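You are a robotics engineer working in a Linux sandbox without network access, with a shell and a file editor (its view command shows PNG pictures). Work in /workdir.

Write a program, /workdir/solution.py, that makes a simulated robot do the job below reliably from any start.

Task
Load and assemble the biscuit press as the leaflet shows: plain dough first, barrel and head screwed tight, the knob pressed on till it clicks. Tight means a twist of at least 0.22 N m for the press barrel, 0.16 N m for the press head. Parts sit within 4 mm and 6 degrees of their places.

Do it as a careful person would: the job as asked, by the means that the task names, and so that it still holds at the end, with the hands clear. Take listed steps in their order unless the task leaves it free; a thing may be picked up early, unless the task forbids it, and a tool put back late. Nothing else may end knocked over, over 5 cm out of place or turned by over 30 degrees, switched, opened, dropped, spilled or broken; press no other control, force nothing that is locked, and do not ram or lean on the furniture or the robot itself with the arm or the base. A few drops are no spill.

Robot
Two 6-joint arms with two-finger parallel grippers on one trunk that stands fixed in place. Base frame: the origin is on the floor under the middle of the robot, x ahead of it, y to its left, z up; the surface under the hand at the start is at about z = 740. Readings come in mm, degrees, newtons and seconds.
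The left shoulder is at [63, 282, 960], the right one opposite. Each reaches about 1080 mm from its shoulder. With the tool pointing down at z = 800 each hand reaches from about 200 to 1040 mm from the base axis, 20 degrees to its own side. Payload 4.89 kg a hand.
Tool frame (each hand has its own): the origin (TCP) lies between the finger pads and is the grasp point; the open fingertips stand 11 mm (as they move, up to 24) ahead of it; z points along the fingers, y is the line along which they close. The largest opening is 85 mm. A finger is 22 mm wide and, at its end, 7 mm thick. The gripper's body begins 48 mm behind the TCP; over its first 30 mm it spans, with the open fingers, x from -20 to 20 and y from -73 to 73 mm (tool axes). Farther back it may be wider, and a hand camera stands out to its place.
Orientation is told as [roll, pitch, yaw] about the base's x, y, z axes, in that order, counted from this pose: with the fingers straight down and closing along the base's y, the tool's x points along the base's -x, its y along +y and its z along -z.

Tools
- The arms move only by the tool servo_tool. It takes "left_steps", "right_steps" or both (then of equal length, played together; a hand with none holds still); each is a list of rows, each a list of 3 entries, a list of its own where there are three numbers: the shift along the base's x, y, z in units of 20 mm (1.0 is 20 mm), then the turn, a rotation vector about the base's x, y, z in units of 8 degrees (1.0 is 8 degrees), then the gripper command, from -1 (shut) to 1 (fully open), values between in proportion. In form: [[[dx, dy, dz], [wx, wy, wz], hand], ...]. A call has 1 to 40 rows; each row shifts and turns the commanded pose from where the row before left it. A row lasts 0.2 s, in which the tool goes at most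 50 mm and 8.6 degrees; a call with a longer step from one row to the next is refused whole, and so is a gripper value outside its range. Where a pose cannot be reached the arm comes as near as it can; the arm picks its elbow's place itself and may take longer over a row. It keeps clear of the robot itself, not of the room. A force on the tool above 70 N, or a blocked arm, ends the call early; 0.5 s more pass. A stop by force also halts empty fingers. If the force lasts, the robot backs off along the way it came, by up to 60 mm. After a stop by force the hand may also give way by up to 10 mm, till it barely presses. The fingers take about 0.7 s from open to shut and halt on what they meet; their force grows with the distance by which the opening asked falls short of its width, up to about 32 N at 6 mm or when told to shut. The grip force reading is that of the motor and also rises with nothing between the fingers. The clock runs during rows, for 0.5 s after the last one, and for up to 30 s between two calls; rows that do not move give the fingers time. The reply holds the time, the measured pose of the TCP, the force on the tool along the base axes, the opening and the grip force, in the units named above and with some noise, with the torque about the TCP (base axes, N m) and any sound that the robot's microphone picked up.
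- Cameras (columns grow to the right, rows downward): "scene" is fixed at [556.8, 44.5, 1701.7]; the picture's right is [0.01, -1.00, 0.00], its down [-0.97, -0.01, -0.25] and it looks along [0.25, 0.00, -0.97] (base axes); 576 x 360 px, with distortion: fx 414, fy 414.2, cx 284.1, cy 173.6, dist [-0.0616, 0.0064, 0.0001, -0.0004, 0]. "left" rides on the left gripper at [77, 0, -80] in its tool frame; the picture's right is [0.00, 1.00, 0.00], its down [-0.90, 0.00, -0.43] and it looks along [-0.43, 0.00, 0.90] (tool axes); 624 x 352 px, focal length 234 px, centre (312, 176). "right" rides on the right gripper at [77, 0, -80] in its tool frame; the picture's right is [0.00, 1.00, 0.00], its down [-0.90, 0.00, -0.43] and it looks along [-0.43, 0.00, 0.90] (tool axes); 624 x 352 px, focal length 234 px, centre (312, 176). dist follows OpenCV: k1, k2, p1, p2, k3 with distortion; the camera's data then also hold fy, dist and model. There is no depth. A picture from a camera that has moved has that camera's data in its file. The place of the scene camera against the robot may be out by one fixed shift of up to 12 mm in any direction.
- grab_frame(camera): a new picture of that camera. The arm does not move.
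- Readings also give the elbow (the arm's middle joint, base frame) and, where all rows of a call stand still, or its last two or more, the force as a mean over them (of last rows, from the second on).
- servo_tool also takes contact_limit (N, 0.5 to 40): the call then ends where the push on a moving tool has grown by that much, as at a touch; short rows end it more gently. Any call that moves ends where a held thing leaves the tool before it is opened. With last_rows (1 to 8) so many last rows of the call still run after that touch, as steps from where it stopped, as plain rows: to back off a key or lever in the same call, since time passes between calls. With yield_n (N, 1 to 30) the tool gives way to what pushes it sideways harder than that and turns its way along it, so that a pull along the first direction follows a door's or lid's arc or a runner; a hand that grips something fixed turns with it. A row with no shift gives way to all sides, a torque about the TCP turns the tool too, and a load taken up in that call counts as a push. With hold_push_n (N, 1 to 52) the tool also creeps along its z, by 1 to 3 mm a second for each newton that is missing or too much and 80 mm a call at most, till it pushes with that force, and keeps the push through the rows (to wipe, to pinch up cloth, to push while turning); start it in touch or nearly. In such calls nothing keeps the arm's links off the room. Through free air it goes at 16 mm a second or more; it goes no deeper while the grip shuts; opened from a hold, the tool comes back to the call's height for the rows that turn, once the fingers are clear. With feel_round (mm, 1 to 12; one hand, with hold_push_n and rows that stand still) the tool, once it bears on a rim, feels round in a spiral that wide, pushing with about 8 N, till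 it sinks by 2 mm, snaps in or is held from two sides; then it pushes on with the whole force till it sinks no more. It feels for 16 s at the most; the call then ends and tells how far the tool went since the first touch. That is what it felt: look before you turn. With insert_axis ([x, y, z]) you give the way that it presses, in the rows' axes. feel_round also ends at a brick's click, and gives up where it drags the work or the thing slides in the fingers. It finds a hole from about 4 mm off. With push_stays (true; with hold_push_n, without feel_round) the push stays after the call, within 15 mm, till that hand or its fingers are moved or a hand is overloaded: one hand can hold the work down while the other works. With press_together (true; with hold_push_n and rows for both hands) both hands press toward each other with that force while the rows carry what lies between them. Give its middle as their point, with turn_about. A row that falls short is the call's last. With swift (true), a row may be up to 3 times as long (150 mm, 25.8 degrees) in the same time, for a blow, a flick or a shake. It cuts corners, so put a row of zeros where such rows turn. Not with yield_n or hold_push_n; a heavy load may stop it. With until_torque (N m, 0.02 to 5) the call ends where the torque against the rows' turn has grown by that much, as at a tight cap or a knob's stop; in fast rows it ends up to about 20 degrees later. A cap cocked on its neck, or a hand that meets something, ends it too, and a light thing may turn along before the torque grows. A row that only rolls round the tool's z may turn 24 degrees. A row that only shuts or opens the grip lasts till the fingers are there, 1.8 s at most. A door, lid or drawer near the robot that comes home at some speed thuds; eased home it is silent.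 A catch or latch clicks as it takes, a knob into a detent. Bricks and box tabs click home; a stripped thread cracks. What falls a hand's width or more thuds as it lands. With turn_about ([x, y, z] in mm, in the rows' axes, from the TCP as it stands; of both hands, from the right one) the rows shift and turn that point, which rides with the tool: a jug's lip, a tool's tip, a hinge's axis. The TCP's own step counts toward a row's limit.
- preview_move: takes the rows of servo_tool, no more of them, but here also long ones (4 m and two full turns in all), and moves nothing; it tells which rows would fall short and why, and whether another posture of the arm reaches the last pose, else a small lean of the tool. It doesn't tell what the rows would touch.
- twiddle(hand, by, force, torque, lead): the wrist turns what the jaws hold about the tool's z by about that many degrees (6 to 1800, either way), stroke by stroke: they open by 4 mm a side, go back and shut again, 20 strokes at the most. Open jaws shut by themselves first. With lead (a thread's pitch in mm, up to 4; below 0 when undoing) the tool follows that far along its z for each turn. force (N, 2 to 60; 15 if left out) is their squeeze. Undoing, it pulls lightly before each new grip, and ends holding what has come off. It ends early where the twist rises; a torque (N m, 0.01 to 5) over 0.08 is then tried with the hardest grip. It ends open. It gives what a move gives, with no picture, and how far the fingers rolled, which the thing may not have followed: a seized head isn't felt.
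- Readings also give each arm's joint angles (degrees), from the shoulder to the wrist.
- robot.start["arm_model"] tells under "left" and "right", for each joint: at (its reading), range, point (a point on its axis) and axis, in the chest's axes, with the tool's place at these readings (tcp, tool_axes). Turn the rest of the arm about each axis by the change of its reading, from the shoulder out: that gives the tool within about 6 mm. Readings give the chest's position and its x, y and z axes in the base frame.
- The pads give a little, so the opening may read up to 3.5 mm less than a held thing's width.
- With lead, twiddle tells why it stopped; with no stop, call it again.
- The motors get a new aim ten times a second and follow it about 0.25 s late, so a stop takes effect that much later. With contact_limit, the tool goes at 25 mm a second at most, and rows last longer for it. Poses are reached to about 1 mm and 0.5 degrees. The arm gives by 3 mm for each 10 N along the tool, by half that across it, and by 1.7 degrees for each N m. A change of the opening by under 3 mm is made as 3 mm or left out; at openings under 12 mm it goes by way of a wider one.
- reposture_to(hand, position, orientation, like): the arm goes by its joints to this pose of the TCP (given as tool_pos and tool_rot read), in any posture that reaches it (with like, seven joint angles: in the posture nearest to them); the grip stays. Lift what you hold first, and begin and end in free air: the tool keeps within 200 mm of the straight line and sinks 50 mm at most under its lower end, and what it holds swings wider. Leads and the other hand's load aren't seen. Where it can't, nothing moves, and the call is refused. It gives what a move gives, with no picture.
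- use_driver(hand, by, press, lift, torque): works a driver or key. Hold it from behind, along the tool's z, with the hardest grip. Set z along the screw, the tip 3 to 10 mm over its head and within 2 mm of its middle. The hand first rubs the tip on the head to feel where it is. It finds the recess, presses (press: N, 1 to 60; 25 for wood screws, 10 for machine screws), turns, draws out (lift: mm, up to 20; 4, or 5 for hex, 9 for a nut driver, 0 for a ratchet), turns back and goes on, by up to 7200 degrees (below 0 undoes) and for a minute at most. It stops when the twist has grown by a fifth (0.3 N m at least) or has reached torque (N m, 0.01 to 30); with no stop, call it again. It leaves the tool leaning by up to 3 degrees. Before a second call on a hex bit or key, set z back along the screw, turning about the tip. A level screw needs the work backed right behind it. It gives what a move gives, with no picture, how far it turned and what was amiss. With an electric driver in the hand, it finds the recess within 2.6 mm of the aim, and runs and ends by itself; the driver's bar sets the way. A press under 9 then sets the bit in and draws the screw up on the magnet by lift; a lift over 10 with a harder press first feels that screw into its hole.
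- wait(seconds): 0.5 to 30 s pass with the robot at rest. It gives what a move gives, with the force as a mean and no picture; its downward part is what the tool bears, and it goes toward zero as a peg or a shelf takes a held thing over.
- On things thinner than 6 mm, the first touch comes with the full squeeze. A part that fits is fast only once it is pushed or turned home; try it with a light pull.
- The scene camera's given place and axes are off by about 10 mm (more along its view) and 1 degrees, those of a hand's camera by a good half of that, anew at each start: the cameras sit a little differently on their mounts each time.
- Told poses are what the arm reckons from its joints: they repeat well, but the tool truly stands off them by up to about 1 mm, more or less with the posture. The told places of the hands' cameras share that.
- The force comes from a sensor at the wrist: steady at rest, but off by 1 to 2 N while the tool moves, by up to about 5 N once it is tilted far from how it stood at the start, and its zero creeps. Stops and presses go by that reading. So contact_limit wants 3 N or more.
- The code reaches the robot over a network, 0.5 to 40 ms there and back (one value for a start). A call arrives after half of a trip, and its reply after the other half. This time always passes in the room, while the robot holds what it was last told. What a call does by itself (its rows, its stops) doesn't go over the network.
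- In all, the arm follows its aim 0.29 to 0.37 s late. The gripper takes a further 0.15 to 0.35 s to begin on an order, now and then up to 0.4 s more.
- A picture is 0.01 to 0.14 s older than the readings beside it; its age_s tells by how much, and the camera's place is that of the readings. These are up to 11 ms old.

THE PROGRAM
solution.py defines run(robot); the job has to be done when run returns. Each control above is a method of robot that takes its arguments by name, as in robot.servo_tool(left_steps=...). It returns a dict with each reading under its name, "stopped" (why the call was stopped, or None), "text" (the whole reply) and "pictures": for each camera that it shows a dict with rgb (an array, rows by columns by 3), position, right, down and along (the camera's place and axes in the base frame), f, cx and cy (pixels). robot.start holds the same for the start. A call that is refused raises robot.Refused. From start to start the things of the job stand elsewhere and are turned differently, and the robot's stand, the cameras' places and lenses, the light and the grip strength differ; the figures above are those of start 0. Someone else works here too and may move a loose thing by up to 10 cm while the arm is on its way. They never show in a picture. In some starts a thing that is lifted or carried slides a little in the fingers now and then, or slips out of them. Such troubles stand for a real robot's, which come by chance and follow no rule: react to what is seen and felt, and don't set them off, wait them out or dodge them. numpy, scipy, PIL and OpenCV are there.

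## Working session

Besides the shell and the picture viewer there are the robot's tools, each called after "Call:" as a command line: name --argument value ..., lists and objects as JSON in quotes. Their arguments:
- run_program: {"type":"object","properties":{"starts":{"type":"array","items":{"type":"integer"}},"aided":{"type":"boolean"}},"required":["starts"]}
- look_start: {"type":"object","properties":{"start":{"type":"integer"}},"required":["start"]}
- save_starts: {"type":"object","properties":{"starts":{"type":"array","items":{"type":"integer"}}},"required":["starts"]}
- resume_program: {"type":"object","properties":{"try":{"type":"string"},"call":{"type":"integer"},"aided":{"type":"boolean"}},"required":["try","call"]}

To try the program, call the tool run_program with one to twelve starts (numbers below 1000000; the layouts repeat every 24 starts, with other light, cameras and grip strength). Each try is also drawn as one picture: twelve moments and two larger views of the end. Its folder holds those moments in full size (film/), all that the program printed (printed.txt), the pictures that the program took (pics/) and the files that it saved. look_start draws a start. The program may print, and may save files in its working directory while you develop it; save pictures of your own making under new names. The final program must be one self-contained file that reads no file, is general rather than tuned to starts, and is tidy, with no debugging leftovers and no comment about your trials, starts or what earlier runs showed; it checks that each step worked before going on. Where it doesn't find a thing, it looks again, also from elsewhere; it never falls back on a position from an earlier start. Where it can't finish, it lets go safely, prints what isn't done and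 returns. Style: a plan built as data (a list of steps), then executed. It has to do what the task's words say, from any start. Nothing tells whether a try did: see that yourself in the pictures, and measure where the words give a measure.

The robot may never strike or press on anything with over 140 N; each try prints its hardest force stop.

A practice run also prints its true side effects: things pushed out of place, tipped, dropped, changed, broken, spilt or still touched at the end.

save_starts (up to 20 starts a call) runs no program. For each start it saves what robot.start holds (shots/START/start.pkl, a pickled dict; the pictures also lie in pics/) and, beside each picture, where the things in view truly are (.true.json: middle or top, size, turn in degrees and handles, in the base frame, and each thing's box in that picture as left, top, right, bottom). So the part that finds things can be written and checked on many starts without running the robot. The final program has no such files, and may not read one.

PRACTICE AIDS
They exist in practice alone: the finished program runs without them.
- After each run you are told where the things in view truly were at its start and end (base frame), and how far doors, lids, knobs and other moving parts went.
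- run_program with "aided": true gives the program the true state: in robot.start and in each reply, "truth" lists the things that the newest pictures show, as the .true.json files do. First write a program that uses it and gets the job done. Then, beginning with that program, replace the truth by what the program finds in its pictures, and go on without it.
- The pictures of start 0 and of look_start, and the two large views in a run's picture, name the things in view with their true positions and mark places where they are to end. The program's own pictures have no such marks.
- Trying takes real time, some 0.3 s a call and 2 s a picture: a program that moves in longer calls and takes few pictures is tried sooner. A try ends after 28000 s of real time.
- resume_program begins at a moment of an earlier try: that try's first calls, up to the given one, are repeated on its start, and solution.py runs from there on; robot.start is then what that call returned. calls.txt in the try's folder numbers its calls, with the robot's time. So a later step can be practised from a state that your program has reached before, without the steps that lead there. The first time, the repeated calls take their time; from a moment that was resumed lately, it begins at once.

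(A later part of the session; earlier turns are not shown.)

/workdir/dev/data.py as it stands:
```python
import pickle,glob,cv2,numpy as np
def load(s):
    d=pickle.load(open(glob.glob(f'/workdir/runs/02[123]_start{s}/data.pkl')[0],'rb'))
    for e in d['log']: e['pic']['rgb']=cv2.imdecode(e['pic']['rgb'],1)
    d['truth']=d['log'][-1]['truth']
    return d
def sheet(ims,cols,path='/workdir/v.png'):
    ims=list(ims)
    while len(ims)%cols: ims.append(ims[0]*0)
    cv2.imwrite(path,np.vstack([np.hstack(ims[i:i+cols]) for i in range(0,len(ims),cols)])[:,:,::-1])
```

```bash
cd /workdir/dev; for r in 016; do echo "#### $r"; sed -n '/^def run/,$p' ../runs/${r}_start2/solution.py | cut -c1-260; cut -c1-170 ../runs/${r}_start2/printed.txt | head -50; done; head -22 ../runs/012_start2/printed.txt | cut -c1-140; grep -E "push|heard" ../runs/018_start2/printed.txt | cut -c1-120 | tail -16
```

```text
#### 016
def run(robot):
    L=Arm(robot,'left'); R=Arm(robot,'right')
    F=[763,-6.2]
    L.grip(80); L.sync(); L.dz(80); L.snap('h2'); L.grip(30); L.over([854,167],-90,930); L.snap('r0'); L.fine([854,167,843+tip(10)],down(-90),n=1); L.grip(0,'rod'); L.dz(45,step=10); L.still(); L.over(F,-60,1010); L.snap('r1')
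    L.fine([*F,893+85+tip(10)],down(-60),n=2); L.snap('r2'); show(robot,['rod','head'],'left')
    L.dz(-60,step=2,contact_limit=4); L.still(); show(robot,['rod','head'],'left')
    for f in (8,15,24):
        L.still(8,hold_push_n=f); show(robot,['rod'],'left')
    L.dz(8); L.still(); L.dz(4,step=1); L.still(); show(robot,['rod','foot'],'left')
    L.grip(30); L.sync(); L.dz(60); L.snap('r3'); L.go([650,300,1050],down(0)); show(robot,['rod','foot'])
    xy=[811,-246]; R.grip(52); R.over(xy,0,900); R.go([*xy,830]); R.snap('k0'); R.fine([*xy,758+tip(36)],down(0),n=1); R.grip(0,'knob'); R.dz(30); R.snap('k1'); R.over(F,0,1020); R.snap('k2'); show(robot,['rod','knob'],'right')
  fine [[-0.6, 0.9, 0.5]] [-0.3, -0.2, -90.1]
l rod 490.6 p [853.6, 167.5, 867.7] r [0.2, 0.2, -90.1] F [-0.5, 0.2, 1.1] T [-0.02, 0.11, -0.02] w 9.9 gf 44.7
l still 493.4 p [854.2, 167.4, 912.0] r [0.3, 0.2, -90.1] F [0.2, -0.4, 0.0] T [0.03, 0.03, -0.03] w 9.9 gf 44.7
  fine [[-0.2, -0.1, 0.3]] [0.1, -0.1, -60.3]
   TRUE {'name': 'press rod', 'centre': [764.0, -7.0, 947.0], 'yaw': -69.0, 'tilt': 0, 'foot_top_z': [892.0, 1002.0]}
   TRUE {'name': 'press head', 'centre': [763.0, -6.0, 874.0], 'yaw': -55.0, 'tilt': 0, 'foot_top_z': [861.0, 887.0]}
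l  502.2 p [762.7, -5.3, 961.4] r [0.1, -0.1, -60.3] F [0.2, -0.4, 0.6] T [0.08, 0.03, -0.01] w 9.9 gf 44.3
   TXT stopped in row 23 (left hand): the force on the tool changed by as much as was asked; the commanded pose now lies on the row's line, as far along as the tool got
l still 503.4 p [763.1, -5.4, 962.2] r [0.1, -0.1, -60.3] F [0.4, -0.5, 2.1] T [0.08, 0.07, -0.02] w 9.9 gf 44.9
   TRUE {'name': 'press rod', 'centre': [763.0, -6.0, 907.0], 'yaw': -69.0, 'tilt': 0, 'foot_top_z': [852.0, 962.0]}
   TRUE {'name': 'press head', 'centre': [763.0, -6.0, 874.0], 'yaw': -55.0, 'tilt': 0, 'foot_top_z': [861.0, 887.0]}
l still 505.6 p [763.4, -5.2, 955.7] r [0.1, 0.0, -60.3] F [-0.6, 0.8, 5.5] T [-0.02, 0.11, -0.03] w 9.9 gf 44.6
   TRUE {'name': 'press rod', 'centre': [764.0, -6.0, 901.0], 'yaw': -69.0, 'tilt': 0, 'foot_top_z': [846.0, 956.0]}
l still 507.8 p [763.1, -5.3, 945.0] r [0.2, -0.1, -60.3] F [-0.2, 0.5, 9.4] T [0.02, 0.09, -0.01] w 9.9 gf 45.0
   TRUE {'name': 'press rod', 'centre': [764.0, -6.0, 890.0], 'yaw': -69.0, 'tilt': 0, 'foot_top_z': [835.0, 945.0]}
l still 510.1 p [763.2, -5.3, 931.1] r [0.2, -0.2, -60.3] F [-1.2, 1.0, 16.4] T [0.06, 0.18, -0.02] w 9.9 gf 45.0
   TRUE {'name': 'press rod', 'centre': [764.0, -6.0, 876.0], 'yaw': -69.0, 'tilt': 0, 'foot_top_z': [821.0, 931.0]}
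l still 512.1 p [763.2, -5.1, 934.2] r [0.1, -0.1, -60.3] F [-0.3, 0.3, 6.8] T [0.0, 0.06, -0.03] w 9.9 gf 45.2
l still 514.7 p [763.3, -5.4, 936.6] r [0.1, -0.1, -60.3] F [-0.1, 0.0, 3.3] T [0.04, 0.11, -0.04] w 9.9 gf 45.1
   TRUE {'name': 'biscuit press foot', 'centre': [763.0, -6.0, 765.0], 'yaw': -75.0, 'tilt': 0, 'foot_top_z': [752.0, 779.0]}
   TRUE {'name': 'press rod', 'centre': [764.0, -6.0, 882.0], 'yaw': -69.0, 'tilt': 0, 'foot_top_z': [827.0, 937.0]}
   TRUE {'name': 'biscuit press foot', 'centre': [763.0, -6.0, 765.0], 'yaw': -75.0, 'tilt': 0, 'foot_top_z': [752.0, 779.0]}
   TRUE {'name': 'press rod', 'centre': [764.0, -6.0, 889.0], 'yaw': -69.0, 'tilt': 0, 'foot_top_z': [834.0, 944.0]}
  fine [[0.2, 0.5, -0.4]] [0.1, 0.0, 0.0]
r knob 527.6 p [810.9, -246.5, 781.8] r [0.1, 0.0, 0.0] F [-0.5, 0.1, 2.8] T [-0.04, -0.08, -0.01] w 35.7 gf 43.9
   TRUE {'name': 'press rod', 'centre': [764.0, -6.0, 889.0], 'yaw': -69.0, 'tilt': 0, 'foot_top_z': [834.0, 944.0]}
   TRUE {'name': 'press knob', 'centre': [762.0, -6.0, 1003.0], 'yaw': 16.0, 'tilt': 0, 'foot_top_z': [991.0, 1016.0]}
l g 221.4 p [762.0, -6.9, 860.6] r [0.1, 0.2, -80.2] F [-0.1, -0.6, 0.4] T [0.09, -0.01, -0.06] w 48.6 gf 44.0
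r tilt 228.7 p [762.2, -250.3, 899.8] r [-0.5, 74.8, -90.8] F [1.6, -0.7, 1.2] T [-0.16, 0.11, 0.24] w 85.1 gf 0.0
[-16.2, 45.0, 0.0, 80.3, 80.0, 21.8, 42.7]
r in 235.8 p [761.9, -19.3, 830.2] r [-0.5, 75.2, -90.5] F [1.7, -1.6, 1.6] T [-0.17, 0.08, 0.25] w 85.1 gf 0.1
[2.7, 58.8, 0.0, 82.2, 151.0, 15.1, 100.4]
r hold 237.9 p [761.9, -19.4, 830.0] r [-0.6, 75.2, -90.6] F [1.6, -1.9, 1.5] T [-0.09, 0.04, 0.33] w 63.8 gf 44.9
l still 239.1 p [762.0, -6.7, 910.3] r [0.1, 0.2, -80.1] F [1.0, -0.8, -3.0] T [0.12, 0.07, -0.04] w 48.6 gf 44.3
r still 240.3 p [761.9, -19.4, 830.0] r [-0.5, 75.2, -90.6] F [1.0, -1.8, 1.6] T [-0.12, -0.02, 0.25] w 63.8 gf 44.7
l t 241.7 p [762.2, -6.9, 910.3] r [0.1, 0.1, -81.7] F [0.8, -1.9, -3.1] T [0.12, 0.05, 0.23] w 48.6 gf 44.1
      R [-0.14, 0.06, 0.01] [1.3, -0.7, 1.1]
l t 243.1 p [762.3, -7.1, 910.2] r [0.1, 0.1, -83.7] F [0.6, -1.3, -2.9] T [0.03, 0.06, 0.35] w 48.6 gf 44.5
      R [-0.13, 0.09, -0.14] [1.5, -0.6, 1.1]
l t 244.5 p [761.9, -7.0, 910.3] r [0.3, 0.0, -85.7] F [3.1, -1.5, -2.8] T [-0.01, 0.08, 0.39] w 48.6 gf 44.3
      R [-0.17, -0.01, -0.13] [-0.2, -0.3, 1.4]
l t 245.9 p [762.3, -7.2, 910.5] r [0.3, -0.1, -87.7] F [1.8, -0.7, -2.7] T [-0.08, 0.12, 0.56] w 48.6 gf 44.4
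      R [-0.08, 0.01, -0.39] [0.4, -1.0, 1.0]
l t 247.4 p [762.1, -7.0, 910.6] r [0.4, 0.4, -89.7] F [1.3, -0.6, -2.8] T [0.02, 0.08, 0.57] w 48.6 gf 44.7
      R [-0.11, -0.02, -0.37] [0.6, -1.2, 1.2]
l t 248.8 p [762.4, -6.8, 910.5] r [0.3, 0.4, -92.2] F [0.8, -0.2, -3.3] T [0.04, 0.07, 0.55] w 48.6 gf 44.4
      R [-0.13, 0.05, -0.35] [1.2, -1.2, 1.1]
l t 250.2 p [762.1, -6.2, 910.6] r [0.4, 0.4, -94.2] F [2.8, -0.4, -3.2] T [0.11, 0.08, 0.45] w 48.6 gf 44.2
      R [-0.08, -0.02, -0.21] [-0.3, -1.6, 0.9]
push [763.3, -6.0, 978.8] [-0.3, -0.3, 6.6] 912.1 []
push [763.4, -6.0, 978.4] [-0.8, -0.8, 7.8] 911.8 []
push [763.1, -5.9, 978.0] [-1.3, -1.1, 9.4] 911.5 []
push [763.2, -5.9, 977.6] [-1.9, -1.1, 11.2] 911.2 []
push [763.2, -5.9, 977.6] [-1.8, -1.1, 11.9] 911.2 []
push [763.3, -5.9, 977.5] [-1.9, -1.4, 13.5] 911.1 []
push [763.4, -6.0, 977.5] [-2.4, -1.1, 14.9] 911.0 []
push [763.1, -5.9, 977.0] [-1.8, -1.7, 15.9] 910.5 []
push [763.5, -5.9, 976.8] [-2.8, -1.5, 16.6] 910.4 []
push [763.1, -5.9, 975.7] [-2.8, -2.2, 18.3] 910.3 ['heard: snap']
push [763.2, -6.0, 975.3] [-3.5, -2.1, 19.7] 909.8 []
push [763.1, -6.0, 974.9] [-3.7, -2.0, 20.7] 909.4 []
push [763.1, -6.0, 974.6] [-3.5, -1.8, 21.4] 908.9 []
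push [763.3, -5.8, 974.2] [-3.7, -1.9, 22.1] 908.5 []
push [763.0, -6.0, 973.5] [-4.1, -2.4, 23.8] 908.2 []
push [763.0, -6.0, 973.3] [-4.3, -2.1, 24.2] 908.0 []
```

```bash
cd /workdir/dev; grep -h "TXT" ../runs/01[3-8]*/printed.txt | cut -c1-200 | sed 's/[0-9]\+/N/g' | sort | uniq -c | sort -rn | head; python - <<'E'
from data import *
import numpy as np
for s in (96,97,104,110):
    d=load(s); st=d['start']; print(st['left_tool_pos'],st['right_tool_pos'],[ (k,o['centre']) for k,o in d['truth'].items() if 'leaf' in k or 'board' in k], [k for k in d['truth'] if not any(w in k for w in('press','dough','disc','board','holder'))])
E
```

```text
      7    TXT stopped in row N (right hand): the force on the tool changed by as much as was asked; the commanded pose now lies on the row's line, as far along as the tool got
      4    TXT stopped in row N (right hand): the held thing left the tool; the commanded pose is now the measured one
      4    TXT stopped in row N (left hand): the force on the tool changed by as much as was asked; the commanded pose now lies on the row's line, as far along as the tool got
      2    TXT heard: thud
      1    TXT stopped in row N (left hand): the torque grew by the amount asked; the commanded pose is now the measured one
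[516.9, 217.6, 1093.6] [715.3, -340.0, 1026.3] [('green prep board', [813.0, 81.0, 746.0]), ('biscuit press leaflet', [1125.0, 133.0, 873.0])] []
[535.4, 168.1, 1097.6] [607.6, -304.4, 1051.6] [('green prep board', [855.0, -17.0, 746.0]), ('biscuit press leaflet', [1193.0, 24.0, 873.0])] []
[681.8, 331.0, 1027.2] [653.4, -298.9, 1011.2] [('green prep board', [859.0, 76.0, 746.0]), ('biscuit press leaflet', [1173.0, 78.0, 873.0])] ['door lever', 'door']
[522.2, 202.3, 1022.7] [651.6, -317.2, 1042.0] [('green prep board', [803.0, 80.0, 746.0]), ('biscuit press leaflet', [1125.0, 88.0, 873.0])] []
```

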